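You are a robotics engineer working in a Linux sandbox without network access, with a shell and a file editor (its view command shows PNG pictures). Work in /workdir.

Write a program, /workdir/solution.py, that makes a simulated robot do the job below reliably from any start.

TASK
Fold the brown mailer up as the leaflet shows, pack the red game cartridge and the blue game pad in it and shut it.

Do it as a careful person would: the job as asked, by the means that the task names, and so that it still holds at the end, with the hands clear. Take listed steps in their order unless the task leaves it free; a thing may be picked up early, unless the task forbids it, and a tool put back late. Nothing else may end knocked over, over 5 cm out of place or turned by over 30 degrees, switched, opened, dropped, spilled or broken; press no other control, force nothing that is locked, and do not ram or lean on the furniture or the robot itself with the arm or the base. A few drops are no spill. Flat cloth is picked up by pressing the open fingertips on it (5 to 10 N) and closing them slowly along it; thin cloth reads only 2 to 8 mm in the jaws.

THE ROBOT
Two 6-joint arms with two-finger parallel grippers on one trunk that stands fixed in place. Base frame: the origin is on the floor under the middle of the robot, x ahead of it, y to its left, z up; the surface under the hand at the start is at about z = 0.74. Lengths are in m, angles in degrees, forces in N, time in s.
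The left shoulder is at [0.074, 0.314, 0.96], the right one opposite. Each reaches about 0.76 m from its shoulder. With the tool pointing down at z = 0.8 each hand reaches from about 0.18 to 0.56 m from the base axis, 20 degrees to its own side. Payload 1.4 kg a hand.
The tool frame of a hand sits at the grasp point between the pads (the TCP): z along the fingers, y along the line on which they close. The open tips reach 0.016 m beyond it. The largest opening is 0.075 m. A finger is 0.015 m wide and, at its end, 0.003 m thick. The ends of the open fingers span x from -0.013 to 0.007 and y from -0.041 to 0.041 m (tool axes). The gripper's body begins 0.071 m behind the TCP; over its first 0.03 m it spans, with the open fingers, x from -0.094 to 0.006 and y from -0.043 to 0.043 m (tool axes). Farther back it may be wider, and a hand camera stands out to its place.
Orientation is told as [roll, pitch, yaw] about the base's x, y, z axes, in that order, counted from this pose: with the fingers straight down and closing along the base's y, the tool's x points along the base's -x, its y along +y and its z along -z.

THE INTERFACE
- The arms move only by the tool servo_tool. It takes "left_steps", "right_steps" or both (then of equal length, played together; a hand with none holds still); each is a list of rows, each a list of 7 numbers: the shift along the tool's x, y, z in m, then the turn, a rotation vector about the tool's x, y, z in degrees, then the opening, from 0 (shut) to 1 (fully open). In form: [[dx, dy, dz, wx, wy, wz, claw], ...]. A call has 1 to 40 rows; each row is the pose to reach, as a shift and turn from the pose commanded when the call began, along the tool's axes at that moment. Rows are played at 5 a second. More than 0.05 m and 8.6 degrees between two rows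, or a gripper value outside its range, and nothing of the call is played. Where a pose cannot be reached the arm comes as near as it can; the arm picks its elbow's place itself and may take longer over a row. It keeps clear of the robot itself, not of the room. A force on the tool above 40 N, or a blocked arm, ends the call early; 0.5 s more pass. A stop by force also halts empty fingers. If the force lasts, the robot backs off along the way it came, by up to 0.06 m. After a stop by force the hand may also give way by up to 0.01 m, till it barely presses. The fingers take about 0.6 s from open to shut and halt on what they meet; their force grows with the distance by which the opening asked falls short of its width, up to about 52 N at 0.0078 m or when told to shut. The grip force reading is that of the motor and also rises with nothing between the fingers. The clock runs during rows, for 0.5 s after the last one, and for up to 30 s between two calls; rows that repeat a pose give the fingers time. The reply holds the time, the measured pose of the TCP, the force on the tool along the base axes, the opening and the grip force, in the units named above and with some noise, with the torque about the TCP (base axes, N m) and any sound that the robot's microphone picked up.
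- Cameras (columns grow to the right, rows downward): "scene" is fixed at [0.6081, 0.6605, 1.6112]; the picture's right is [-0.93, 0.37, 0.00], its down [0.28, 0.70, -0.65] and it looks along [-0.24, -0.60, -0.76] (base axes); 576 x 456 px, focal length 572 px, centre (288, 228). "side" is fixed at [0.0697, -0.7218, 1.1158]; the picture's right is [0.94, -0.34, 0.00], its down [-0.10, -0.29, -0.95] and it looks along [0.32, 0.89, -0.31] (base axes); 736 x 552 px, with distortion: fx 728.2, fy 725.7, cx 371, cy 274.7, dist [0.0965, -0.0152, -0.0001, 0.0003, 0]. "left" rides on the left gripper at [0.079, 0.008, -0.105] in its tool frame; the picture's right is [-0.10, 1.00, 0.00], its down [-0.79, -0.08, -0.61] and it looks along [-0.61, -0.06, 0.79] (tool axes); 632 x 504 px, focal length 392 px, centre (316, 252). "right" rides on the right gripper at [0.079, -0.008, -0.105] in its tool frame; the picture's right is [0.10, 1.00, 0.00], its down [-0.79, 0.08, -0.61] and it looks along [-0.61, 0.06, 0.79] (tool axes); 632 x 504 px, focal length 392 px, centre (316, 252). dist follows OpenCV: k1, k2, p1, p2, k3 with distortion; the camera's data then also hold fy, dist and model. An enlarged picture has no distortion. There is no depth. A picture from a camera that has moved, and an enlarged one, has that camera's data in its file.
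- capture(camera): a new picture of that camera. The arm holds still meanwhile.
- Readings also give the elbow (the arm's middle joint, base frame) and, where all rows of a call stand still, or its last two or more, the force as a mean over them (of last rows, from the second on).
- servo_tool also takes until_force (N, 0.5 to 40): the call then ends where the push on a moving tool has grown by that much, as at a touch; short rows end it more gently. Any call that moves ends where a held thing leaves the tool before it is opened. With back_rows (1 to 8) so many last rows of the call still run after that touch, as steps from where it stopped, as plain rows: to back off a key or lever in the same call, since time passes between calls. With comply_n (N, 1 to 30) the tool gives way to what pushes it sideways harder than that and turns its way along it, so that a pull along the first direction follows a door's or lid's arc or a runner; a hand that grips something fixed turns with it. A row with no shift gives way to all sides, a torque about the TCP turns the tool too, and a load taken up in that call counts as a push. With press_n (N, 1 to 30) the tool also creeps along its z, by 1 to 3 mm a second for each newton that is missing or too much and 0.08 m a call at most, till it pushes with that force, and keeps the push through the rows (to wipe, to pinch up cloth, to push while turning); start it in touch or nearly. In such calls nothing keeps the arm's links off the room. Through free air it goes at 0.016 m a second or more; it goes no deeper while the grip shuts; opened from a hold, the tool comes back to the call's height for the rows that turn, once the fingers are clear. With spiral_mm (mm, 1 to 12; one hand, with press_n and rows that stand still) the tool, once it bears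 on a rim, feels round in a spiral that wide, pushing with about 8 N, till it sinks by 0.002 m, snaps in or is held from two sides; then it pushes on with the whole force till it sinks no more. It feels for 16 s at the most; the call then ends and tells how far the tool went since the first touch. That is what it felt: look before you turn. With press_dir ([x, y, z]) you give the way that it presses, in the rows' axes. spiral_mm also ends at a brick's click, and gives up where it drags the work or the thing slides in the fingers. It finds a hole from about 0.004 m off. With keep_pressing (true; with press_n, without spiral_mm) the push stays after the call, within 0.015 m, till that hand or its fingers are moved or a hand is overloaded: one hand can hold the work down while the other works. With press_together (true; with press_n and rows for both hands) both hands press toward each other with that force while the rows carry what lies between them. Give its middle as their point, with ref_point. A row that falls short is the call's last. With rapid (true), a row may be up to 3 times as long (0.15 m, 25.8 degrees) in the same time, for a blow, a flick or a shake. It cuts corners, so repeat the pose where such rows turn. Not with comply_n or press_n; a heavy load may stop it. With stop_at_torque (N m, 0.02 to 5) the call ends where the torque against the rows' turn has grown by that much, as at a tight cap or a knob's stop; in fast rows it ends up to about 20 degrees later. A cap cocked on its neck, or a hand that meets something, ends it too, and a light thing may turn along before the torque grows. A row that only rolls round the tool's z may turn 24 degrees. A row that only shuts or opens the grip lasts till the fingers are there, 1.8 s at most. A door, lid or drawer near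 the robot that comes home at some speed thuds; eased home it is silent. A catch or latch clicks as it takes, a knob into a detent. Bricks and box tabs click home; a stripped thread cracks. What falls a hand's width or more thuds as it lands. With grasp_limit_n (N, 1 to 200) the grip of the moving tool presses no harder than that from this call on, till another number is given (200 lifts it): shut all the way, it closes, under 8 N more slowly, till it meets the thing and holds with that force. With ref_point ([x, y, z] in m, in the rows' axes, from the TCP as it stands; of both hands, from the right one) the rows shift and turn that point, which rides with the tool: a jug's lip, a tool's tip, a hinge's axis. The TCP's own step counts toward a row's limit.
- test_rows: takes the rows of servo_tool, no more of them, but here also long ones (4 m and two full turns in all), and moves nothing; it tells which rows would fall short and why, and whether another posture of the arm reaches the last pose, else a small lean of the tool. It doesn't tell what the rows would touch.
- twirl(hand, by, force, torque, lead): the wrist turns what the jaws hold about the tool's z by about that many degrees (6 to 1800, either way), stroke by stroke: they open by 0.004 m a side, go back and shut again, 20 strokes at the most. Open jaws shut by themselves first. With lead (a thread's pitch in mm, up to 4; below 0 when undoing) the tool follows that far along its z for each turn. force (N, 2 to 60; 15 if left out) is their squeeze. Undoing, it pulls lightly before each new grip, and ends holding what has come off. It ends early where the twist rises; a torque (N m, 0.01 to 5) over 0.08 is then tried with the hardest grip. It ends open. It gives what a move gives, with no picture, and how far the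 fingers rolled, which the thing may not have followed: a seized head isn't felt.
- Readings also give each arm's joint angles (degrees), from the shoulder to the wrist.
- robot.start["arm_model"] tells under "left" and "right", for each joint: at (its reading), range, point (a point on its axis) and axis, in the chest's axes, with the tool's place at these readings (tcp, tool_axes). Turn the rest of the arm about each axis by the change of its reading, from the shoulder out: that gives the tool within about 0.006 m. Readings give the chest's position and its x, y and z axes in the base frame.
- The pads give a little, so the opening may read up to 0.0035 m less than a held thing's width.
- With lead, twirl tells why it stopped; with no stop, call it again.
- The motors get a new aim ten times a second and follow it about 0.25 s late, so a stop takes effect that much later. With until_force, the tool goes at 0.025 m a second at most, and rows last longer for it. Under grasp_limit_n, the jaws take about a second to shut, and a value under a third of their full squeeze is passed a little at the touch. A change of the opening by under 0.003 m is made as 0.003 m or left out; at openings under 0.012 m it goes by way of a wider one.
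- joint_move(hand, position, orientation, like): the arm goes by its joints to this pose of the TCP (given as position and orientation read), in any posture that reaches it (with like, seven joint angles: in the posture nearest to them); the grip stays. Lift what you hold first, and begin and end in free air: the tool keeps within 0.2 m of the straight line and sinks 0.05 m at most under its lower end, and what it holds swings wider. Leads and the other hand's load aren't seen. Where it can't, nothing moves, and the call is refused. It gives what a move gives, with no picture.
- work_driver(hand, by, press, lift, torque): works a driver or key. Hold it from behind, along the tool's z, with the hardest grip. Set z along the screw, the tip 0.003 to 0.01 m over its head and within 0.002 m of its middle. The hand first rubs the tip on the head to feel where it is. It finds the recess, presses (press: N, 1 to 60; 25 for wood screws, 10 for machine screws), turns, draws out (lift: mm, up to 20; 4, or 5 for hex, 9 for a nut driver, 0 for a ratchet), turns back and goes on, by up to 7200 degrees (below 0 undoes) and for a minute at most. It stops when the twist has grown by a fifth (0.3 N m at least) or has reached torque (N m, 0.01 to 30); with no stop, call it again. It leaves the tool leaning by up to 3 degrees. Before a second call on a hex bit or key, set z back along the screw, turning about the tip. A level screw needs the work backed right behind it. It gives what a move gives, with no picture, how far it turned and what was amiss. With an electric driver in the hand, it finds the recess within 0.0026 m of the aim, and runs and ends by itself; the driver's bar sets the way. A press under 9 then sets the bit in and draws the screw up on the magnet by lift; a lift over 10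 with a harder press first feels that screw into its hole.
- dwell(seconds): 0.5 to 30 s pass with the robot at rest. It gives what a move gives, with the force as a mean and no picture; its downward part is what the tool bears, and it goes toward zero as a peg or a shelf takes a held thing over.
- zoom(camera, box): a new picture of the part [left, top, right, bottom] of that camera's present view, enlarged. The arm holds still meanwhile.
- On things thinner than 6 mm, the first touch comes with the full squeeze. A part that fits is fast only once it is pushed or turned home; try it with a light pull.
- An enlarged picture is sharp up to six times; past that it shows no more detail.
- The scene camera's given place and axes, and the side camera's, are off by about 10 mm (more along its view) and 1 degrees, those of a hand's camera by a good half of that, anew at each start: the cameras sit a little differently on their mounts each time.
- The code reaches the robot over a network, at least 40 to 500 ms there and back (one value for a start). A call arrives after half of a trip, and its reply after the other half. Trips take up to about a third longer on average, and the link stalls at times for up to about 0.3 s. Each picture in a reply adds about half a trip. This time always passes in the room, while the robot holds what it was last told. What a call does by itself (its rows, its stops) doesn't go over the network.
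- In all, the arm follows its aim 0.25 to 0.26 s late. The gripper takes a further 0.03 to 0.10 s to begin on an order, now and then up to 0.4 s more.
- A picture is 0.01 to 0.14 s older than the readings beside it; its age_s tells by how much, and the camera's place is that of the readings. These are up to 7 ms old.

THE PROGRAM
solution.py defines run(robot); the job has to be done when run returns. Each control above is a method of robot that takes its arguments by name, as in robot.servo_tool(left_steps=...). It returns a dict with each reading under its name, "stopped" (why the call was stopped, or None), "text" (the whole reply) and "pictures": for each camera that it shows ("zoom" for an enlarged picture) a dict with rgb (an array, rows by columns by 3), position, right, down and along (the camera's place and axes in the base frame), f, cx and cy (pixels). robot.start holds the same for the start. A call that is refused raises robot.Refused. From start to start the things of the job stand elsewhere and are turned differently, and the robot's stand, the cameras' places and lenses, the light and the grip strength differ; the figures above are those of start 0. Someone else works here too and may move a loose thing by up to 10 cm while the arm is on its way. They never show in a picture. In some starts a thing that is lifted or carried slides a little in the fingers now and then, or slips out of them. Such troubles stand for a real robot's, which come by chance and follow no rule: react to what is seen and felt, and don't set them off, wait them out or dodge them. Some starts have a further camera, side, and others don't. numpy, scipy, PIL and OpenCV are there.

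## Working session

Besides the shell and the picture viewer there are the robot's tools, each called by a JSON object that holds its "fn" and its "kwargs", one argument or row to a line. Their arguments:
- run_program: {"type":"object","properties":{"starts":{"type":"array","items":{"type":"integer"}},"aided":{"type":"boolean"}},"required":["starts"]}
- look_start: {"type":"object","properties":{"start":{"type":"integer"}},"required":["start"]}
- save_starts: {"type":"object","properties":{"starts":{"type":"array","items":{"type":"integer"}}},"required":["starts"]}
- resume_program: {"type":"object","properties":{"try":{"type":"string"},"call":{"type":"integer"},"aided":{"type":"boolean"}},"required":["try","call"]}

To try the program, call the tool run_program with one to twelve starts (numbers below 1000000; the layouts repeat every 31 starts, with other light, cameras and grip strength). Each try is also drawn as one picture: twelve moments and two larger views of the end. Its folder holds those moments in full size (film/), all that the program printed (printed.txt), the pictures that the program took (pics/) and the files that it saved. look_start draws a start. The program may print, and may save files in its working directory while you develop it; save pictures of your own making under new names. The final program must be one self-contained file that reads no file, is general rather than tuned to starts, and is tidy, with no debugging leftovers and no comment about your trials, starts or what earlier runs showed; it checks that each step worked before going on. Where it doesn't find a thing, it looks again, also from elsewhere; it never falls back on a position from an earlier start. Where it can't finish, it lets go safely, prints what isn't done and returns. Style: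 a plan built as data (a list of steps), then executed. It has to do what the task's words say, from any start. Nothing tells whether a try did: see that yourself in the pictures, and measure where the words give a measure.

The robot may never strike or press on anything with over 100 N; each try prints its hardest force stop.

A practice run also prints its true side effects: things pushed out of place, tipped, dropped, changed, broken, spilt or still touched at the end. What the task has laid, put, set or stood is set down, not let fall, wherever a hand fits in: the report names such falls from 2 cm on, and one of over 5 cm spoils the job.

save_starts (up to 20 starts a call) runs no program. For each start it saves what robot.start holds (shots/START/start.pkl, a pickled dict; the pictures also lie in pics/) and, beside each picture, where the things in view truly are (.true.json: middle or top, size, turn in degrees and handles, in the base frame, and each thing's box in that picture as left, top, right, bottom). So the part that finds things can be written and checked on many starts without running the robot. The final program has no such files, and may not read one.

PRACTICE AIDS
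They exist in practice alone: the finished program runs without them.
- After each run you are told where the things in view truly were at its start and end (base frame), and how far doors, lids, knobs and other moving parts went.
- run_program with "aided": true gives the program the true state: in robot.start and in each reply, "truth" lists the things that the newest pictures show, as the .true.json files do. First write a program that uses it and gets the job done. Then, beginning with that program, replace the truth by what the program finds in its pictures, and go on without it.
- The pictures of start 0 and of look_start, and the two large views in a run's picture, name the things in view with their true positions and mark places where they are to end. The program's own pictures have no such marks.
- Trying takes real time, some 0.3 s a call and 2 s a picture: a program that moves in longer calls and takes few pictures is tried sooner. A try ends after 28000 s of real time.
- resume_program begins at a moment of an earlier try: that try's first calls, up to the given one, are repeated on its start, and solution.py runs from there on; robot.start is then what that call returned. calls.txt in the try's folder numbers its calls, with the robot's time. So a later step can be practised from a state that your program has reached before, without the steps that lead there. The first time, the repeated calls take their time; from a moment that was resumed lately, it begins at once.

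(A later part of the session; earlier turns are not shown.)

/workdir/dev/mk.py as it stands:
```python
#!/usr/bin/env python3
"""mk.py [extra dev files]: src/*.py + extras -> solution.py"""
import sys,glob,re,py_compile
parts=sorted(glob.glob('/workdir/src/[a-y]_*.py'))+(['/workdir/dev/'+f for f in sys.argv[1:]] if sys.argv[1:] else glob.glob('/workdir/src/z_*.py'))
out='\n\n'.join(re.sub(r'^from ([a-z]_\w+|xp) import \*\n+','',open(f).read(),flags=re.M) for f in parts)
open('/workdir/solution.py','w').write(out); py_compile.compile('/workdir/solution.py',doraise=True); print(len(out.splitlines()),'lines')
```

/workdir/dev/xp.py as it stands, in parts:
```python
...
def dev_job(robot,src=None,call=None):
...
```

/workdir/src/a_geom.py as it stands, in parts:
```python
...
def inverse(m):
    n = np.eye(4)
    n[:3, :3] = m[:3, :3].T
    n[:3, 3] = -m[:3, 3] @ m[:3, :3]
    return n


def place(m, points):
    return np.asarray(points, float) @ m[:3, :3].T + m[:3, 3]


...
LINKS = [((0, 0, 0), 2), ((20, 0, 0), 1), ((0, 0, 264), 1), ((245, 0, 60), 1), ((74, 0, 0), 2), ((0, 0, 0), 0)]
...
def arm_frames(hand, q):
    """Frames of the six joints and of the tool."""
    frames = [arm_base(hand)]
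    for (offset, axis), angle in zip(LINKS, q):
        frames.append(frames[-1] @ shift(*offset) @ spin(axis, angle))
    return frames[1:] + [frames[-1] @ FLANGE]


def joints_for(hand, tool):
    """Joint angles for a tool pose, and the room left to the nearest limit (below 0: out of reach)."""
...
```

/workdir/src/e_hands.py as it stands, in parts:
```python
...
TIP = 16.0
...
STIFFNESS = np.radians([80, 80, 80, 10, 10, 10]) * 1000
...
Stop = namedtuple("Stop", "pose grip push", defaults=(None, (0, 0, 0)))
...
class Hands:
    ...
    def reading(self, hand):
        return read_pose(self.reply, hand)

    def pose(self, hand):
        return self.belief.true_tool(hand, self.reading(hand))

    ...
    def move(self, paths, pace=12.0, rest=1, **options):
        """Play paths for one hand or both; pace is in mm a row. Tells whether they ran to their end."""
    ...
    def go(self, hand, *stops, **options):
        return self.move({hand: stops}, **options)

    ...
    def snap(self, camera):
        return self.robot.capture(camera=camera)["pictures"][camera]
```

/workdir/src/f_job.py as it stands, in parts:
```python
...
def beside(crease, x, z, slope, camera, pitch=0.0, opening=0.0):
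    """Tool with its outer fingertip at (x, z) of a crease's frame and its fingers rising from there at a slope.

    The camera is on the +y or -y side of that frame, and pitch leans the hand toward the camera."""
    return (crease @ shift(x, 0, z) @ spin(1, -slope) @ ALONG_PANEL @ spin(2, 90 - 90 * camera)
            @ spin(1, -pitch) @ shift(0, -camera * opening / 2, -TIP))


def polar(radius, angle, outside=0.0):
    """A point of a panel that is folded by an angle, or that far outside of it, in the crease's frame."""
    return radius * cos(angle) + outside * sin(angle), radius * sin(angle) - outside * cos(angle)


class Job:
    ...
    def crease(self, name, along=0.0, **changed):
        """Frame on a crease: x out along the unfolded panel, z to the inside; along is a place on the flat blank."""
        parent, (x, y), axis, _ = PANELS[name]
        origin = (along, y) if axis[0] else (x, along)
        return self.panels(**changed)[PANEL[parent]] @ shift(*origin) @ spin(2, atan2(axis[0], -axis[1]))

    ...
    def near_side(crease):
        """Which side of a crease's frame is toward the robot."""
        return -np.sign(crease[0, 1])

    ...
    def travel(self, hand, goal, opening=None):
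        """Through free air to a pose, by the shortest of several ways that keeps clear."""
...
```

{"fn": "resume_program", "kwargs": {
  "try": "016_start3",
  "call": 25,
  "aided": true
}}

```text
start 3: the program ran to its end; ended at 213 s after 57 calls; force stops 0; side effects: post box is still touched; picture: runs/017_start3/film.png
truly, at the start (base frame, m): brown mailer middle [0.354, 0.161, 0.741], turned 25.0 degrees; red game cartridge middle [0.491, 0.365, 0.748], turned 108.0 degrees; brown mailer inside top [0.352, 0.164, 0.743], turned 25.0 degrees; blue game pad middle [0.388, -0.234, 0.748], turned -28.0 degrees; brown mailer left front ear middle [0.294, 0.049, 0.741], turned to -0.0 degrees (shut 90.0, open 0.0); brown mailer left inner wall middle [0.194, 0.086, 0.741], turned to -0.0 degrees (shut 90.0, open 0.0); brown mailer left wall top middle [0.223, 0.1, 0.741], turned to -0.0 degrees (shut 90.0, open 0.0); brown mailer left outer wall middle [0.252, 0.113, 0.741], turned to -0.0 degrees (shut 90.0, open 0.0); brown mailer front wall middle [0.387, 0.09, 0.741], turned to 0.0 degrees (shut 90.0, open 0.0); brown mailer back wall middle [0.321, 0.231, 0.741], turned to -0.0 degrees (shut 90.0, open 0.0); brown mailer lid middle [0.289, 0.301, 0.741], turned to -0.0 degrees (shut 90.0, open 0.0); brown mailer left lid wing middle [0.205, 0.262, 0.741], turned to 0.0 degrees (shut 90.0, open 0.0); brown mailer left back ear middle [0.23, 0.187, 0.741], turned to 0.0 degrees (shut 90.0, open 0.0); brown mailer right lid wing middle [0.374, 0.34, 0.741], turned to 0.0 degrees (shut 90.0, open 0.0); brown mailer right back ear middle [0.414, 0.273, 0.741], turned to 0.0 degrees (shut 90.0, open 0.0); brown mailer tuck flap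 middle [0.259, 0.367, 0.741], turned to -0.0 degrees (shut 90.0, open 0.0)
truly, at the end (base frame, m): brown mailer middle [0.368, 0.014, 0.741], turned 6.0 degrees; red game cartridge middle [0.491, 0.365, 0.748], turned 108.0 degrees; brown mailer inside top [0.368, 0.018, 0.743], turned 6.0 degrees; blue game pad middle [0.388, -0.234, 0.748], turned -28.0 degrees; brown mailer back wall middle [0.36, 0.092, 0.741], turned to 0.0 degrees (shut 90.0, open 0.0); brown mailer front wall middle [0.377, -0.063, 0.742], turned to 0.7 degrees (shut 90.0, open 0.0); brown mailer left front ear middle [0.276, -0.072, 0.742], turned to 0.1 degrees (shut 90.0, open 0.0); brown mailer left back ear middle [0.26, 0.08, 0.742], turned to 0.5 degrees (shut 90.0, open 0.0); brown mailer right back ear middle [0.461, 0.101, 0.742], turned to 0.2 degrees (shut 90.0, open 0.0); brown mailer left outer wall middle [0.257, 0.003, 0.742], turned to 0.0 degrees (shut 90.0, open 0.0); brown mailer right outer wall middle [0.48, 0.026, 0.742], turned to 0.0 degrees (shut 90.0, open 0.0); brown mailer lid middle [0.352, 0.168, 0.742], turned to -0.0 degrees (shut 90.0, open 0.0); brown mailer left wall top middle [0.224, -0.001, 0.742], turned to -0.0 degrees (shut 90.0, open 0.0); brown mailer left lid wing middle [0.26, 0.158, 0.742], turned to 0.4 degrees (shut 90.0, open 0.0); brown mailer right front ear middle [0.477, -0.051, 0.742], turned to 0.0 degrees (shut 90.0, open 0.0); brown mailer right wall top middle [0.513, 0.029, 0.742], turned to -0.0 degrees (shut 90.0, open 0.0)
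truly, parts that move: brown mailer left front ear turns from 90 (shut) to 0 (open) degrees: -0 at the start, -0 to 0.2 on the way, 0.1 at the end; brown mailer left inner wall turns from 90 (shut) to 0 (open) degrees: -0 at the start, -0 to -0 on the way, -0 at the end; brown mailer left wall top turns from 90 (shut) to 0 (open) degrees: -0 at the start, -0 to -0 on the way, -0 at the end; brown mailer left outer wall turns from 90 (shut) to 0 (open) degrees: -0 at the start, -0 to -0 on the way, 0 at the end; brown mailer front wall turns from 90 (shut) to 0 (open) degrees: 0 at the start, 0 to 4.4 on the way, 0.7 at the end; brown mailer back wall turns from 90 (shut) to 0 (open) degrees: -0 at the start, -0 to 0.1 on the way, 0 at the end; brown mailer lid turns from 90 (shut) to 0 (open) degrees: -0 at the start, -0 to -0 on the way, -0 at the end; brown mailer left lid wing turns from 90 (shut) to 0 (open) degrees: 0 at the start, 0 to 0.5 on the way, 0.4 at the end
14 3 0 [55.0 -1.6 F2.3,0.6 a=-0.0] [49.6 5.5 F-0.1,-0.2 a=1.2] [41.3 15.2 F0.6,-0.9 a=1.2] [41.4 15.3 F-0.3,-0.6 a=1.2] 1.2
22 2 0 [55.5 -0.7 F0.8,-0.5 a=1.1] [52.1 6.4 F-1.1,-1.1 a=1.2] [46.9 14.6 F-0.4,0.1 a=1.2] [46.7 14.4 F0.4,0.2 a=1.2] 1.2
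22 3.5 0 [55.0 -1.5 F2.8,1.8 a=0.8] [54.6 2.4 F3.2,-1.3 a=4.0] [40.8 17.2 F-0.9,0.4 a=0.5] [40.7 17.2 F-0.2,-0.2 a=0.5] 0.5
22 5 0 [54.4 -1.0 F3.8,1.2 a=0.3] [54.1 2.7 F3.3,-1.7 a=3.9] [36.6 18.8 F-0.2,0.5 a=0.4] [36.5 18.8 F-0.5,-0.7 a=0.4] 0.4
30 3.5 0 [55.2 -0.9 F2.4,0.5 a=0.2] [48.0 8.5 F-0.2,0.8 a=1.0] [42.5 17.2 F0.5,-0.6 a=1.0] [42.5 17.2 F0.2,0.0 a=1.0] 1.0
30 5 0 [55.0 -0.8 F3.8,0.7 a=0.7] [54.5 3.4 F3.2,-1.6 a=4.4] [39.3 19.0 F-0.3,-1.4 a=0.6] [37.8 20.0 F0.2,-0.1 a=0.6] 0.5
38 3.5 0 [55.3 -0.5 F2.3,1.9 a=0.3] [46.8 9.6 F0.1,-0.7 a=0.2] [44.7 18.5 F0.1,-0.6 a=0.2] [44.5 18.6 F-0.4,-0.0 a=0.2] 0.2
6 3.5 0 [54.3 -2.1 F3.3,2.1 a=0.2] [54.2 2.3 F3.6,-0.8 a=4.4] [40.9 14.5 F0.6,0.8 a=0.2] [40.0 14.7 F-0.1,0.4 a=0.2] 0.2
22 3.5 25 [55.7 2.9 F2.7,0.9 a=0.2] [40.5 14.9 F-0.1,-0.2 a=-0.0] [37.7 23.5 F0.8,-0.8 a=-0.0] [37.0 24.0 F0.4,0.6 a=-0.0] -0.0
10 3.5 25 [54.9 0.9 F2.8,1.1 a=-0.0] [54.5 4.5 F2.4,-2.1 a=3.2] [36.3 21.4 F0.6,-0.9 a=0.7] [35.6 21.3 F-0.0,-0.0 a=0.7] 0.7
35 3.5 25 [56.7 2.1 F3.1,3.4 a=0.4] [49.2 13.0 F0.3,-0.9 a=0.7] [42.0 22.4 F-0.1,-0.0 a=0.7] [42.2 22.5 F-0.4,0.1 a=0.7] 0.7
```

```bash
cd /workdir; cat >> dev/xp.py <<'E'
def force(j,h):
    H=j.hands; q=joints_for(h,H.reading(h))[0]; qs=joints_for(h,H.sent[h])[0]; Fr=arm_frames(h,q); p=place(Fr[6],(0,0,TIP))
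    J=np.array([np.cross(f[:3,a],p-f[:3,3]) for f,(_,a) in zip(Fr,LINKS)]); w=1/np.array([4,4,4,1,1,1.])
    return np.linalg.lstsq(J*w[:,None],(qs-q)*STIFFNESS*w,rcond=None)[0]
E
cat > dev/x4.py <<'E'
from xp import *
def run(robot):
    j=dev_job(robot,'016_start3',25); H=j.hands; h='right'; reach=55.5; op=30; g,gp,gf=j.holding
    K=j.crease('front',-35); c=j.near_side(K); W=lambda x,z: K[:3,:3]@(x,0,z); pt=(0,c*op/2,TIP)
    def st():
        p=place(inverse(K)@H.pose(h),pt); F=force(j,h)@K[:3,:3]
        return f'[{p[0]:.1f} {p[2]:.1f} F{F[0]:.1f},{F[2]:.1f} a={j.robot.ang["front"]}]'
    first=True
    for tilt,P,dn in ((22,5,3),(22,7,3),(8,7,3),(22,10,5),(8,10,5),(15,14,6)):
        T=lambda x,z: beside(K,x,z,90-tilt,c,0,op)
        if first: j.travel(h,T(reach+12,15),op); j.hands.snap('scene'); first=False
        H.go(h,T(reach+12,12),T(reach+8,3),Stop(T(reach+8,-1),None,W(0,-2)),Stop(T(reach,-1),None,W(-2,-dn)),pace=6)
        H.move({h:[Stop(T(reach,-1),None,W(-P,-dn))],g:[Stop(gp,None,W(P*0.7,-gf))]},pace=6); o=[st()]
        for a in (1,4,7,10,13,16):
            H.go(h,Stop(T(*polar(reach,a,1)),None,W(*polar(-P,a,-.25*a))),pace=4,rest=0); o.append(st())
            if a>5 and j.robot.ang['front']<2: break
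        H.move({h:[T(reach+12,12)],g:[Stop(gp,None,W(0,-gf))]},pace=10,rest=0)
        print(tilt,P,*o,j.robot.ang['front'])
E
dev/mk.py xp.py x4.py
```

```text
868 lines
```

{"fn": "resume_program", "kwargs": {
  "try": "016_start3",
  "call": 25,
  "aided": true
}}

```text
start 3: the program ran to its end; ended at 179 s after 54 calls; force stops 0; side effects: post box is still touched; picture: runs/018_start3/film.png
truly, at the start (base frame, m): brown mailer middle [0.354, 0.161, 0.741], turned 25.0 degrees; red game cartridge middle [0.491, 0.365, 0.748], turned 108.0 degrees; brown mailer inside top [0.352, 0.164, 0.743], turned 25.0 degrees; blue game pad middle [0.388, -0.234, 0.748], turned -28.0 degrees; brown mailer left front ear middle [0.294, 0.049, 0.741], turned to -0.0 degrees (shut 90.0, open 0.0); brown mailer left inner wall middle [0.194, 0.086, 0.741], turned to -0.0 degrees (shut 90.0, open 0.0); brown mailer left wall top middle [0.223, 0.1, 0.741], turned to -0.0 degrees (shut 90.0, open 0.0); brown mailer left outer wall middle [0.252, 0.113, 0.741], turned to -0.0 degrees (shut 90.0, open 0.0); brown mailer front wall middle [0.387, 0.09, 0.741], turned to 0.0 degrees (shut 90.0, open 0.0); brown mailer back wall middle [0.321, 0.231, 0.741], turned to -0.0 degrees (shut 90.0, open 0.0); brown mailer lid middle [0.289, 0.301, 0.741], turned to -0.0 degrees (shut 90.0, open 0.0); brown mailer left lid wing middle [0.205, 0.262, 0.741], turned to 0.0 degrees (shut 90.0, open 0.0); brown mailer left back ear middle [0.23, 0.187, 0.741], turned to 0.0 degrees (shut 90.0, open 0.0); brown mailer right lid wing middle [0.374, 0.34, 0.741], turned to 0.0 degrees (shut 90.0, open 0.0); brown mailer right back ear middle [0.414, 0.273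, 0.741], turned to 0.0 degrees (shut 90.0, open 0.0); brown mailer tuck flap middle [0.259, 0.367, 0.741], turned to -0.0 degrees (shut 90.0, open 0.0)
truly, at the end (base frame, m): brown mailer middle [0.368, 0.017, 0.741], turned 4.0 degrees; red game cartridge middle [0.491, 0.365, 0.748], turned 108.0 degrees; brown mailer inside top [0.367, 0.021, 0.743], turned 4.0 degrees; blue game pad middle [0.388, -0.234, 0.748], turned -28.0 degrees; brown mailer back wall middle [0.362, 0.095, 0.742], turned to 0.1 degrees (shut 90.0, open 0.0); brown mailer front wall middle [0.373, -0.061, 0.742], turned to 0.1 degrees (shut 90.0, open 0.0); brown mailer left front ear middle [0.272, -0.066, 0.742], turned to 0.1 degrees (shut 90.0, open 0.0); brown mailer left back ear middle [0.262, 0.086, 0.742], turned to 0.5 degrees (shut 90.0, open 0.0); brown mailer right back ear middle [0.464, 0.1, 0.742], turned to 0.2 degrees (shut 90.0, open 0.0); brown mailer left outer wall middle [0.255, 0.009, 0.742], turned to 0.1 degrees (shut 90.0, open 0.0); brown mailer right outer wall middle [0.48, 0.024, 0.742], turned to 0.1 degrees (shut 90.0, open 0.0); brown mailer lid middle [0.357, 0.171, 0.742], turned to -0.0 degrees (shut 90.0, open 0.0); brown mailer right front ear middle [0.474, -0.053, 0.742], turned to 0.0 degrees (shut 90.0, open 0.0); brown mailer left wall top middle [0.223, 0.007, 0.742], turned to -0.0 degrees (shut 90.0, open 0.0); brown mailer right wall top middle [0.512, 0.026, 0.742], turned to -0.0 degrees (shut 90.0, open 0.0); brown mailer left lid wing middle [0.265, 0.165, 0.742], turned to 0.4 degrees (shut 90.0, open 0.0)
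truly, parts that move: brown mailer left front ear turns from 90 (shut) to 0 (open) degrees: -0 at the start, -0 to 0.2 on the way, 0.1 at the end; brown mailer left inner wall turns from 90 (shut) to 0 (open) degrees: -0 at the start, -0 to -0 on the way, -0 at the end; brown mailer left wall top turns from 90 (shut) to 0 (open) degrees: -0 at the start, -0 to -0 on the way, -0 at the end; brown mailer left outer wall turns from 90 (shut) to 0 (open) degrees: -0 at the start, -0 to 0.1 on the way, 0.1 at the end; brown mailer front wall turns from 90 (shut) to 0 (open) degrees: 0 at the start, 0 to 13.8 on the way, 0.1 at the end; brown mailer back wall turns from 90 (shut) to 0 (open) degrees: -0 at the start, -0 to 0.1 on the way, 0.1 at the end; brown mailer lid turns from 90 (shut) to 0 (open) degrees: -0 at the start, -0 to -0 on the way, -0 at the end; brown mailer left lid wing turns from 90 (shut) to 0 (open) degrees: 0 at the start, 0 to 0.5 on the way, 0.4 at the end
22 5 [54.5 -1.1 F-4.7,-2.5 a=-0.0] [54.0 -0.2 F-4.6,0.6 a=0.6] [53.8 0.7 F-4.1,2.2 a=1.2] [53.6 4.5 F-4.4,2.1 a=5.0] [35.6 12.5 F-0.2,3.0 a=0.2] 0.2
22 7 [53.6 -1.2 F-6.5,-2.4 a=-0.0] [53.3 -0.6 F-6.3,0.9 a=0.2] [53.2 0.8 F-5.9,2.1 a=1.2] [53.1 4.0 F-6.2,2.1 a=4.6] [52.6 6.7 F-6.2,2.7 a=7.1] [51.9 10.5 F-6.6,2.5 a=10.6] [20.4 28.5 F-0.9,0.8 a=-0.0] -0.0
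8 7 [53.0 -2.1 F-6.3,-2.2 a=-0.0] [52.9 -1.4 F-6.2,1.1 a=0.2] [52.5 0.3 F-6.1,2.1 a=1.9] [52.7 3.2 F-6.2,2.5 a=4.7] [52.3 6.1 F-6.5,2.7 a=7.7] [51.5 9.3 F-6.6,2.9 a=10.8] [50.9 11.7 F-6.8,3.5 a=13.3] -0.0
22 10 [52.9 -1.1 F-9.3,-4.4 a=0.0] [53.2 -0.7 F-9.2,0.9 a=0.3] [52.9 0.8 F-8.8,2.0 a=1.7] [52.9 3.6 F-9.0,2.1 a=4.5] [52.4 7.3 F-9.2,2.0 a=7.6] [52.0 8.6 F-9.0,3.0 a=9.3] [51.3 11.8 F-9.4,2.9 a=12.6] -0.0
8 10 [52.4 -2.1 F-9.3,-4.1 a=-0.0] [52.0 -1.5 F-9.1,1.2 a=0.1] [51.9 0.7 F-9.1,1.8 a=2.2] [51.8 3.2 F-9.1,2.3 a=4.8] [51.6 5.7 F-9.3,2.5 a=7.5] [51.3 8.6 F-9.4,2.7 a=10.5] [50.5 12.3 F-9.7,2.4 a=13.8] -0.0
15 14 [51.1 -1.5 F-13.0,-5.0 a=-0.0] [50.2 -0.7 F-12.5,1.2 a=0.4] [50.0 0.7 F-12.3,1.9 a=1.8] [49.6 3.3 F-12.3,2.1 a=3.9] [49.1 6.4 F-12.4,2.0 a=7.3] [48.1 9.3 F-12.4,2.0 a=9.8] [47.7 11.6 F-12.6,2.3 a=12.3] 0.1
```

```bash
cd /workdir; ls -la . src dev runs | head -120
```

```text
.:
total 84
drwxr-xr-x  9 agent agent  4096 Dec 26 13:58 .
drwxr-xr-x 22 root  root   4096 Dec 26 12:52 ..
drwxr-xr-x  2 agent agent  4096 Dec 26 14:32 __pycache__
drwxr-xr-x  2 agent agent  4096 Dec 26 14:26 dev
drwxr-xr-x  2 agent agent  4096 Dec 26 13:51 pics
drwxr-xr-x 20 agent agent  4096 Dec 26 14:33 runs
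drwxr-xr-x 33 agent agent  4096 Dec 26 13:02 shots
-rw-r--r--  1 agent agent 42892 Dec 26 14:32 solution.py
drwxr-xr-x  2 agent agent  4096 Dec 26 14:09 src
drwxr-xr-x  3 agent agent  4096 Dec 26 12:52 start0

dev:
total 132
drwxr-xr-x 2 agent agent 4096 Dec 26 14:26 .
drwxr-xr-x 9 agent agent 4096 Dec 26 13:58 ..
-rwxr-xr-x 1 agent agent  209 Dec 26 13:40 build.sh
-rw-r--r-- 1 agent agent  836 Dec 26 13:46 c1.py
-rw-r--r-- 1 agent agent 1143 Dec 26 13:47 c2.py
-rw-r--r-- 1 agent agent 2163 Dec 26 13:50 c3.py
-rw-r--r-- 1 agent agent 1091 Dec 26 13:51 c4.py
-rw-r--r-- 1 agent agent 1579 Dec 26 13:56 c5.py
-rw-r--r-- 1 agent agent 2644 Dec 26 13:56 c6.py
-rw-r--r-- 1 agent agent 1206 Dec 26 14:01 dbg.py
-rw-r--r-- 1 agent agent  801 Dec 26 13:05 e1.py
-rw-r--r-- 1 agent agent  835 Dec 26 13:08 e2.py
-rw-r--r-- 1 agent agent  527 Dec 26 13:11 e3.py
-rw-r--r-- 1 agent agent  881 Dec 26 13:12 e4.py
-rw-r--r-- 1 agent agent 1285 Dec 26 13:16 e5.py
-rw-r--r-- 1 agent agent 1403 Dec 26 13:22 e6.py
-rw-r--r-- 1 agent agent 1364 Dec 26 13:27 e7.py
-rw-r--r-- 1 agent agent 1260 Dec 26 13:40 e8.py
-rw-r--r-- 1 agent agent 2171 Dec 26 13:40 kin.py
-rw-r--r-- 1 agent agent 3389 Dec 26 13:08 lib0.py
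-rwxr-xr-x 1 agent agent  511 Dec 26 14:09 mk.py
-rw-r--r-- 1 agent agent 3179 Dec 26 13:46 model.py
-rw-r--r-- 1 agent agent  651 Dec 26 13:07 mont.py
-rw-r--r-- 1 agent agent  914 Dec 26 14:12 ov.py
-rw-r--r-- 1 agent agent 1524 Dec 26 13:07 rect.py
-rw-r--r-- 1 agent agent 3133 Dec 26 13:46 vis.py
-rw-r--r-- 1 agent agent  201 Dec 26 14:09 x0.py
-rw-r--r-- 1 agent agent 1104 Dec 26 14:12 x1.py
-rw-r--r-- 1 agent agent 1579 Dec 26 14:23 x2.py
-rw-r--r-- 1 agent agent  310 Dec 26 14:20 x3.py
-rw-r--r-- 1 agent agent 1162 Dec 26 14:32 x4.py
-rw-r--r-- 1 agent agent 4345 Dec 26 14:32 xp.py

runs:
total 80
drwxr-xr-x 20 agent agent 4096 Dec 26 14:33 .
drwxr-xr-x  9 agent agent 4096 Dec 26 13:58 ..
drwxr-xr-x  4 agent agent 4096 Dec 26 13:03 003_start0
drwxr-xr-x  4 agent agent 4096 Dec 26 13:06 004_start0
drwxr-xr-x  4 agent agent 4096 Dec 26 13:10 005_start18
drwxr-xr-x  4 agent agent 4096 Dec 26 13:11 006_start22
drwxr-xr-x  4 agent agent 4096 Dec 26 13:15 007_start22
drwxr-xr-x  4 agent agent 4096 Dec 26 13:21 008_start22
drwxr-xr-x  4 agent agent 4096 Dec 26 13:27 009_start22
drwxr-xr-x  4 agent agent 4096 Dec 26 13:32 010_start22
drwxr-xr-x  4 agent agent 4096 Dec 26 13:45 011_start22
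drwxr-xr-x  4 agent agent 4096 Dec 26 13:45 011_start56
drwxr-xr-x  4 agent agent 4096 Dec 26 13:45 011_start9
drwxr-xr-x  4 agent agent 4096 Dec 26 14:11 012_start3
drwxr-xr-x  4 agent agent 4096 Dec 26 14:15 013_start3
drwxr-xr-x  4 agent agent 4096 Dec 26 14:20 014_start3
drwxr-xr-x  3 agent agent 4096 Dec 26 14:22 015_start3
drwxr-xr-x  4 agent agent 4096 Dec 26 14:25 016_start3
drwxr-xr-x  4 agent agent 4096 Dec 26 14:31 017_start3
drwxr-xr-x  4 agent agent 4096 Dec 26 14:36 018_start3

src:
total 52
drwxr-xr-x 2 agent agent  4096 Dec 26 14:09 .
drwxr-xr-x 9 agent agent  4096 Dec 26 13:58 ..
-rw-r--r-- 1 agent agent  3579 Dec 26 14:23 a_geom.py
-rw-r--r-- 1 agent agent  4230 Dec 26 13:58 b_model.py
-rw-r--r-- 1 agent agent  3795 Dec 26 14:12 c_see.py
-rw-r--r-- 1 agent agent 11076 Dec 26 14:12 d_belief.py
-rw-r--r-- 1 agent agent  6921 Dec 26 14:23 e_hands.py
-rw-r--r-- 1 agent agent  7920 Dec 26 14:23 f_job.py
```

```bash
cd /workdir; cat src/a_geom.py src/b_model.py src/c_see.py
```

```text
from collections import namedtuple

import cv2
import numpy as np
from scipy.ndimage import map_coordinates
from scipy.spatial.transform import Rotation

# ---------------------------------------------------------------- geometry (mm, degrees)

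TABLE = 740.0
HANDS = ("left", "right")
OTHER = {"left": "right", "right": "left"}
SIDE = {"left": 1, "right": -1}


def shift(x=0.0, y=0.0, z=0.0):
    m = np.eye(4)
    m[:3, 3] = x, y, z
    return m


def spin(axis, angle):
    """Turn about the x, y or z axis (0, 1, 2)."""
    m = np.eye(4)
    i, j = (axis + 1) % 3, (axis + 2) % 3
    m[i, i] = m[j, j] = cos(angle)
    m[j, i] = sin(angle)
    m[i, j] = -m[j, i]
    return m


def sin(angle):
    return np.sin(np.radians(angle))


def cos(angle):
    return np.cos(np.radians(angle))


def atan2(y, x):
    return np.degrees(np.arctan2(y, x))


def wrap(angle):
    return (angle + 180) % 360 - 180


def motion(v):
    """Pose from a shift and a rotation vector."""
    m = shift(*v[:3])
    m[:3, :3] = cv2.Rodrigues(np.radians(np.asarray(v[3:6], float)))[0]
    return m


def twist(m):
    """Shift and rotation vector of a pose."""
    return np.r_[m[:3, 3], Rotation.from_matrix(m[:3, :3]).as_rotvec(degrees=True)]


def inverse(m):
    n = np.eye(4)
    n[:3, :3] = m[:3, :3].T
    n[:3, 3] = -m[:3, 3] @ m[:3, :3]
    return n


def place(m, points):
    return np.asarray(points, float) @ m[:3, :3].T + m[:3, 3]


def between(a, b, part):
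    return a @ motion(twist(inverse(a) @ b) * part)


def unit(v):
    return v / (np.linalg.norm(v, axis=-1, keepdims=True) + 1e-12)


def norm(v):
    return np.linalg.norm(v, axis=-1)


# ---------------------------------------------------------------- the arms

LINKS = [((0, 0, 0), 2), ((20, 0, 0), 1), ((0, 0, 264), 1), ((245, 0, 60), 1), ((74, 0, 0), 2), ((0, 0, 0), 0)]
FLANGE = shift(166.3, 0, -44.1) @ spin(1, 90)
JOINT_LOW = np.array([-148, -88, -88, -88, -88, -118])
JOINT_HIGH = np.array([148, 118, 85, 88, 88, 118])
DOWN = spin(1, 180)


def arm_base(hand):
    return shift(60, 300 * SIDE[hand], 960)


def arm_frames(hand, q):
    """Frames of the six joints and of the tool."""
    frames = [arm_base(hand)]
    for (offset, axis), angle in zip(LINKS, q):
        frames.append(frames[-1] @ shift(*offset) @ spin(axis, angle))
    return frames[1:] + [frames[-1] @ FLANGE]


def joints_for(hand, tool):
    """Joint angles for a tool pose, and the room left to the nearest limit (below 0: out of reach)."""
    wrist = inverse(arm_base(hand)) @ tool @ inverse(FLANGE)
    x, y, z = wrist[:3, 3]
    q1 = atan2(y, x)
    rest = spin(2, -q1) @ wrist
    q5 = atan2(rest[1, 0], np.hypot(rest[0, 0], rest[2, 0]))
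    pitch = wrap(atan2(-rest[2, 0], rest[0, 0]) - 90) + 90
    roll = spin(2, -q5) @ spin(1, -pitch) @ rest
    r, h = np.hypot(x, y) - 20 - 74 * cos(pitch), z + 74 * sin(pitch)
    upper, fore, span = 264.0, np.hypot(245, 60), np.hypot(r, h)
    lift, bend = np.degrees(np.arccos(np.clip([(upper ** 2 + span ** 2 - fore ** 2) / (2 * upper * span),
                                               (span ** 2 - upper ** 2 - fore ** 2) / (2 * upper * fore)], -1, 1)))
    q2, q3 = atan2(r, h) - lift, bend - atan2(245, 60)
    q = np.array([q1, q2, q3, pitch - q2 - q3, q5, atan2(roll[2, 1], roll[1, 1])])
    return q, min((q - JOINT_LOW).min(), (JOINT_HIGH - q).min(), upper + fore - span)


def read_pose(reply, hand):
    m = shift(*np.multiply(reply[hand + "_position"], 1000))
    m[:3, :3] = Rotation.from_euler("xyz", reply[hand + "_orientation"], degrees=True).as_matrix()
    return m @ DOWN
from a_geom import *

# ---------------------------------------------------------------- the mailer
# Mailer frame: origin under the middle of the base, x to the right, y toward the lid, z up.
# A panel is (parent, point on its crease, axis about which it folds in, outline on the flat blank).

CARD = 2.8


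def _arc(x, y, radius, start, end):
    return [(x + radius * cos(a), y + radius * sin(a)) for a in np.linspace(start, end, 6)]


def _panels():
    panels = {
        "base": (None, (0, 0), (0, 0), [(-83.3, -49), (83.3, -49), (83.3, 49), (-83.3, 49)]),
        "front": ("base", (0, -49), (-1, 0),
                  [(80, -49), (-80, -49), (-80, -107), *_arc(0, -107, 11, 180, 0), (80, -107)]),
        "back": ("base", (0, 49), (1, 0), [(-80, 49), (80, 49), (80, 107), (-80, 107)]),
        "lid": ("back", (0, 107), (1, 0), [(-72, 107), (72, 107), (72, 201.4), (-72, 201.4)]),
        "flap": ("lid", (0, 201.4), (1, 0),
                 [(-67.5, 201.4), (67.5, 201.4), *_arc(45.5, 231, 22, 0, 90), *_arc(-45.5, 231, 22, 90, 180)])}
    ear = [(80, 52), (121, 52), (124.5, 56), (124.5, 88.5), (100, 103.5), (80, 105)]
    right_half = {
        "back ear": ("back", 80, ear),
        "front ear": ("front", 80, [(x, -y) for x, y in ear[::-1]]),
        "outer wall": ("base", 83.3, [(83.3, -50), (141.3, -50), (141.3, 50), (83.3, 50)]),
        "wall top": ("outer wall", 141.3, [(141.3, -46), (148, -46), (148, 46), (141.3, 46)]),
        "inner wall": ("wall top", 148, [(148, -46), (202.5, -43), (202.5, -9), (204.6, -9),
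                                         (204.6, 9), (202.5, 9), (202.5, 43), (148, 46)]),
        "wing": ("lid", 72, [(72, 109.6), (79.2, 110.4), (90.4, 115.4), (100.5, 123.5), (111.6, 135.6),
                             (120.5, 149.8), (120.5, 177.3), (72, 194.5)])}
    for sign, side in ((1, "right "), (-1, "left ")):
        for name, (parent, crease, outline) in right_half.items():
            panels[side + name] = (parent if parent in panels else side + parent, (sign * crease, 0), (0, -sign),
                                   [(sign * x, y) for x, y in outline[::sign]])
    return panels


PANELS = _panels()
PANEL = {name: i for i, name in enumerate(PANELS)}
CREASES = list(PANELS)[1:]
SLOTS = [[(s * 74.5, -10.5), (s * 74.5, 10.5), (s * 79, 10.5), (s * 79, -10.5)][::s] for s in (1, -1)]


def panel_frames(angles):
    """For each panel, the pose that takes its place on the flat blank (mid-plane) into the mailer frame."""
    frames = [shift(z=CARD / 2)]
    for (parent, (x, y), axis, _), angle in zip(list(PANELS.values())[1:], angles):
        fold = spin(abs(axis[1]), angle * sum(axis))
        fold[:3, 3] = (x, y, 0) - fold[:3, :3] @ (x, y, 0)
        frames.append(frames[PANEL[parent]] @ fold)
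    return np.array(frames)


def _panel_map():
    image = np.full((800, 880), -1, np.int8)
    for name, (*_, outline) in PANELS.items():
        cv2.fillPoly(image, [np.round((np.array(outline) + (220, 120)) * 32).astype(np.int32)], PANEL[name], shift=4)
    return image


PANEL_MAP = _panel_map()


def panel_at(points):
    """Number of the panel at points of the flat blank, or -1."""
    u = np.clip((points[..., 0] + 220.25) * 2, 0, 879).astype(int)
    v = np.clip((points[..., 1] + 120.25) * 2, 0, 799).astype(int)
    return PANEL_MAP[v, u]


def _rims(spacing=4.0):
    """Points along the panels' edges on both faces: panel, point, outward direction and neighbouring panel."""
    rows = []
    for panel, outline in [(PANEL[name], p[3]) for name, p in PANELS.items()] + [(0, slot) for slot in SLOTS]:
        corners = np.array(outline, float)
        for a, b in zip(corners, np.roll(corners, -1, 0)):
            count = int(round(norm(b - a) / spacing))
            out = unit(b - a)[::-1] * (1, -1)
            for part in (np.arange(count) + 0.5) / max(count, 1):
                point = a + (b - a) * part
                beyond = -1 if outline in SLOTS else panel_at(point + 0.9 * out)
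                rows += [(panel, *point, face * CARD / 2, *out, 0, beyond) for face in (1, -1)]
    rows = np.array(rows)
    return rows[:, 0].astype(int), rows[:, 1:4], rows[:, 4:7], rows[:, 7].astype(int)


RIM_PANEL, RIM_POINT, RIM_OUT, RIM_BEYOND = _rims()
from b_model import *

# ---------------------------------------------------------------- seeing


def camera_pose(picture):
    """The camera's pose as the robot tells it."""
    u, _, v = np.linalg.svd(np.array([picture["right"], picture["down"], picture["along"]]).T)
    m = shift(*np.multiply(picture["position"], 1000))
    m[:3, :3] = u @ v
    return m


def pixels(picture, points):
    """Pixel places of points that are given in the camera's frame."""
    depth = np.maximum(points[..., 2:], 1.0)
    return points[..., :2] / depth * picture["f"] + (picture["cx"] - 0.5, picture["cy"] - 0.5)


def sample(image, where):
    return cv2.remap(image, where.astype(np.float32), None, cv2.INTER_LINEAR, borderMode=cv2.BORDER_REPLICATE)


def ball_mask(picture, camera, balls, margin):
    """The part of a picture that is covered by balls."""
    mask = np.zeros(picture["rgb"].shape[:2], np.uint8)
    points = place(inverse(camera), balls[:, :3])
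    for point, radius in zip(points, balls[:, 3]):
        if point[2] > 30 and norm(point[:2]) < 1.3 * point[2] + radius:
            cv2.circle(mask, pixels(picture, point).astype(int).tolist(), int((radius + margin) * picture["f"] / point[2]), 1, -1)
    return mask > 0


# Outline of one finger as its camera sees it, from the middle of its pad: ends, points, way out.
FINGER_EDGES = [((6, 2.85, 14), (6, 7.08, -10), 12, (0, 1, 0)), ((6.1, 8.99, -16), (6.1, 19.01, -40), 12, (0, 1, 0)),
                ((-8, -0.17, 12), (-20.43, 0, -2), 8, (0, -1, 0)), ((-20.43, 0, -2), (-45.61, 1.75, -30), 12, (0, -1, 0)),
                ((6, 0.6, 15.9), (6, 1.8, 15.9), 3, (0, 0, 1))]
CAMERA_MOUNT = {hand: np.array([[-0.0977 * s, -0.7872, -0.6091, 79.4], [0.9952, -0.0772 * s, -0.0598 * s, 7.8 * s],
                                [0, -0.6118, 0.7909, -104.8], [0, 0, 0, 1]]) for hand, s in SIDE.items()}


def fit_mount(picture, hand, opening):
    """Where the hand's camera really sits on the tool, from the outline of the open fingers."""
    rows = [(np.add(a, (0, opening / 2, 0)) + np.subtract(b, a) * (k + 0.5) / n, unit(np.subtract(b, a)), out)
            for a, b, n, out in FINGER_EDGES for k in range(n)]
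    points, along, out = (np.vstack([v, v * (1, -1, 1)]) for v in map(np.array, zip(*rows)))
    bright = cv2.GaussianBlur(np.log(picture["rgb"].max(2) + 25.0).astype(np.float32), (0, 0), 0.8)

    def seen(error, extra=0.0):
        return pixels(picture, place(inverse(CAMERA_MOUNT[hand] @ motion(error)), points + extra))

    error = np.zeros(6)
    normal = unit(seen(error, along) - seen(error))[:, ::-1] * (1, -1)
    normal *= np.sign((normal * (seen(error, out) - seen(error))).sum(1))[:, None]
    slopes = np.array([seen(step) - seen(error) for step in np.eye(6)])
    grid = np.mgrid[-12:12.1:1, -12:12.1:1, -16:16.1:2].reshape(3, -1).T
    tried = seen(error) + np.einsum("gk,knc->gnc", grid, slopes[:3])
    score = np.clip(sample(bright, tried + 2.5 * normal) - sample(bright, tried - 2.5 * normal), -0.3, 0.3).sum(1)
    error[:3] = grid[score.argmax()]
    prior = np.diag(1 / np.array([8, 8, 10, 0.3, 0.3, 0.3]) ** 2)
    for reach in (7, 5, 3, 2, 2):
        offsets = np.arange(-reach, reach + 0.01, 0.25)
        spots = seen(error)[:, None] + offsets[:, None] * normal[:, None]
        rise = sample(bright, spots + 0.5 * normal[:, None]) - sample(bright, spots - 0.5 * normal[:, None])
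        miss = offsets[rise.argmax(1)]
        weight = (rise.max(1) > 0.04) / (1 + (3 * miss / reach) ** 2) ** 2
        jac = np.array([((seen(error + step) - seen(error)) * normal).sum(1) for step in np.eye(6)]).T
        error = error + np.linalg.solve(jac.T * weight @ jac + prior, jac.T * weight @ miss - prior @ error)
    return CAMERA_MOUNT[hand] @ motion(error), np.mean((abs(miss) <= 0.75) & (weight > 0))
```

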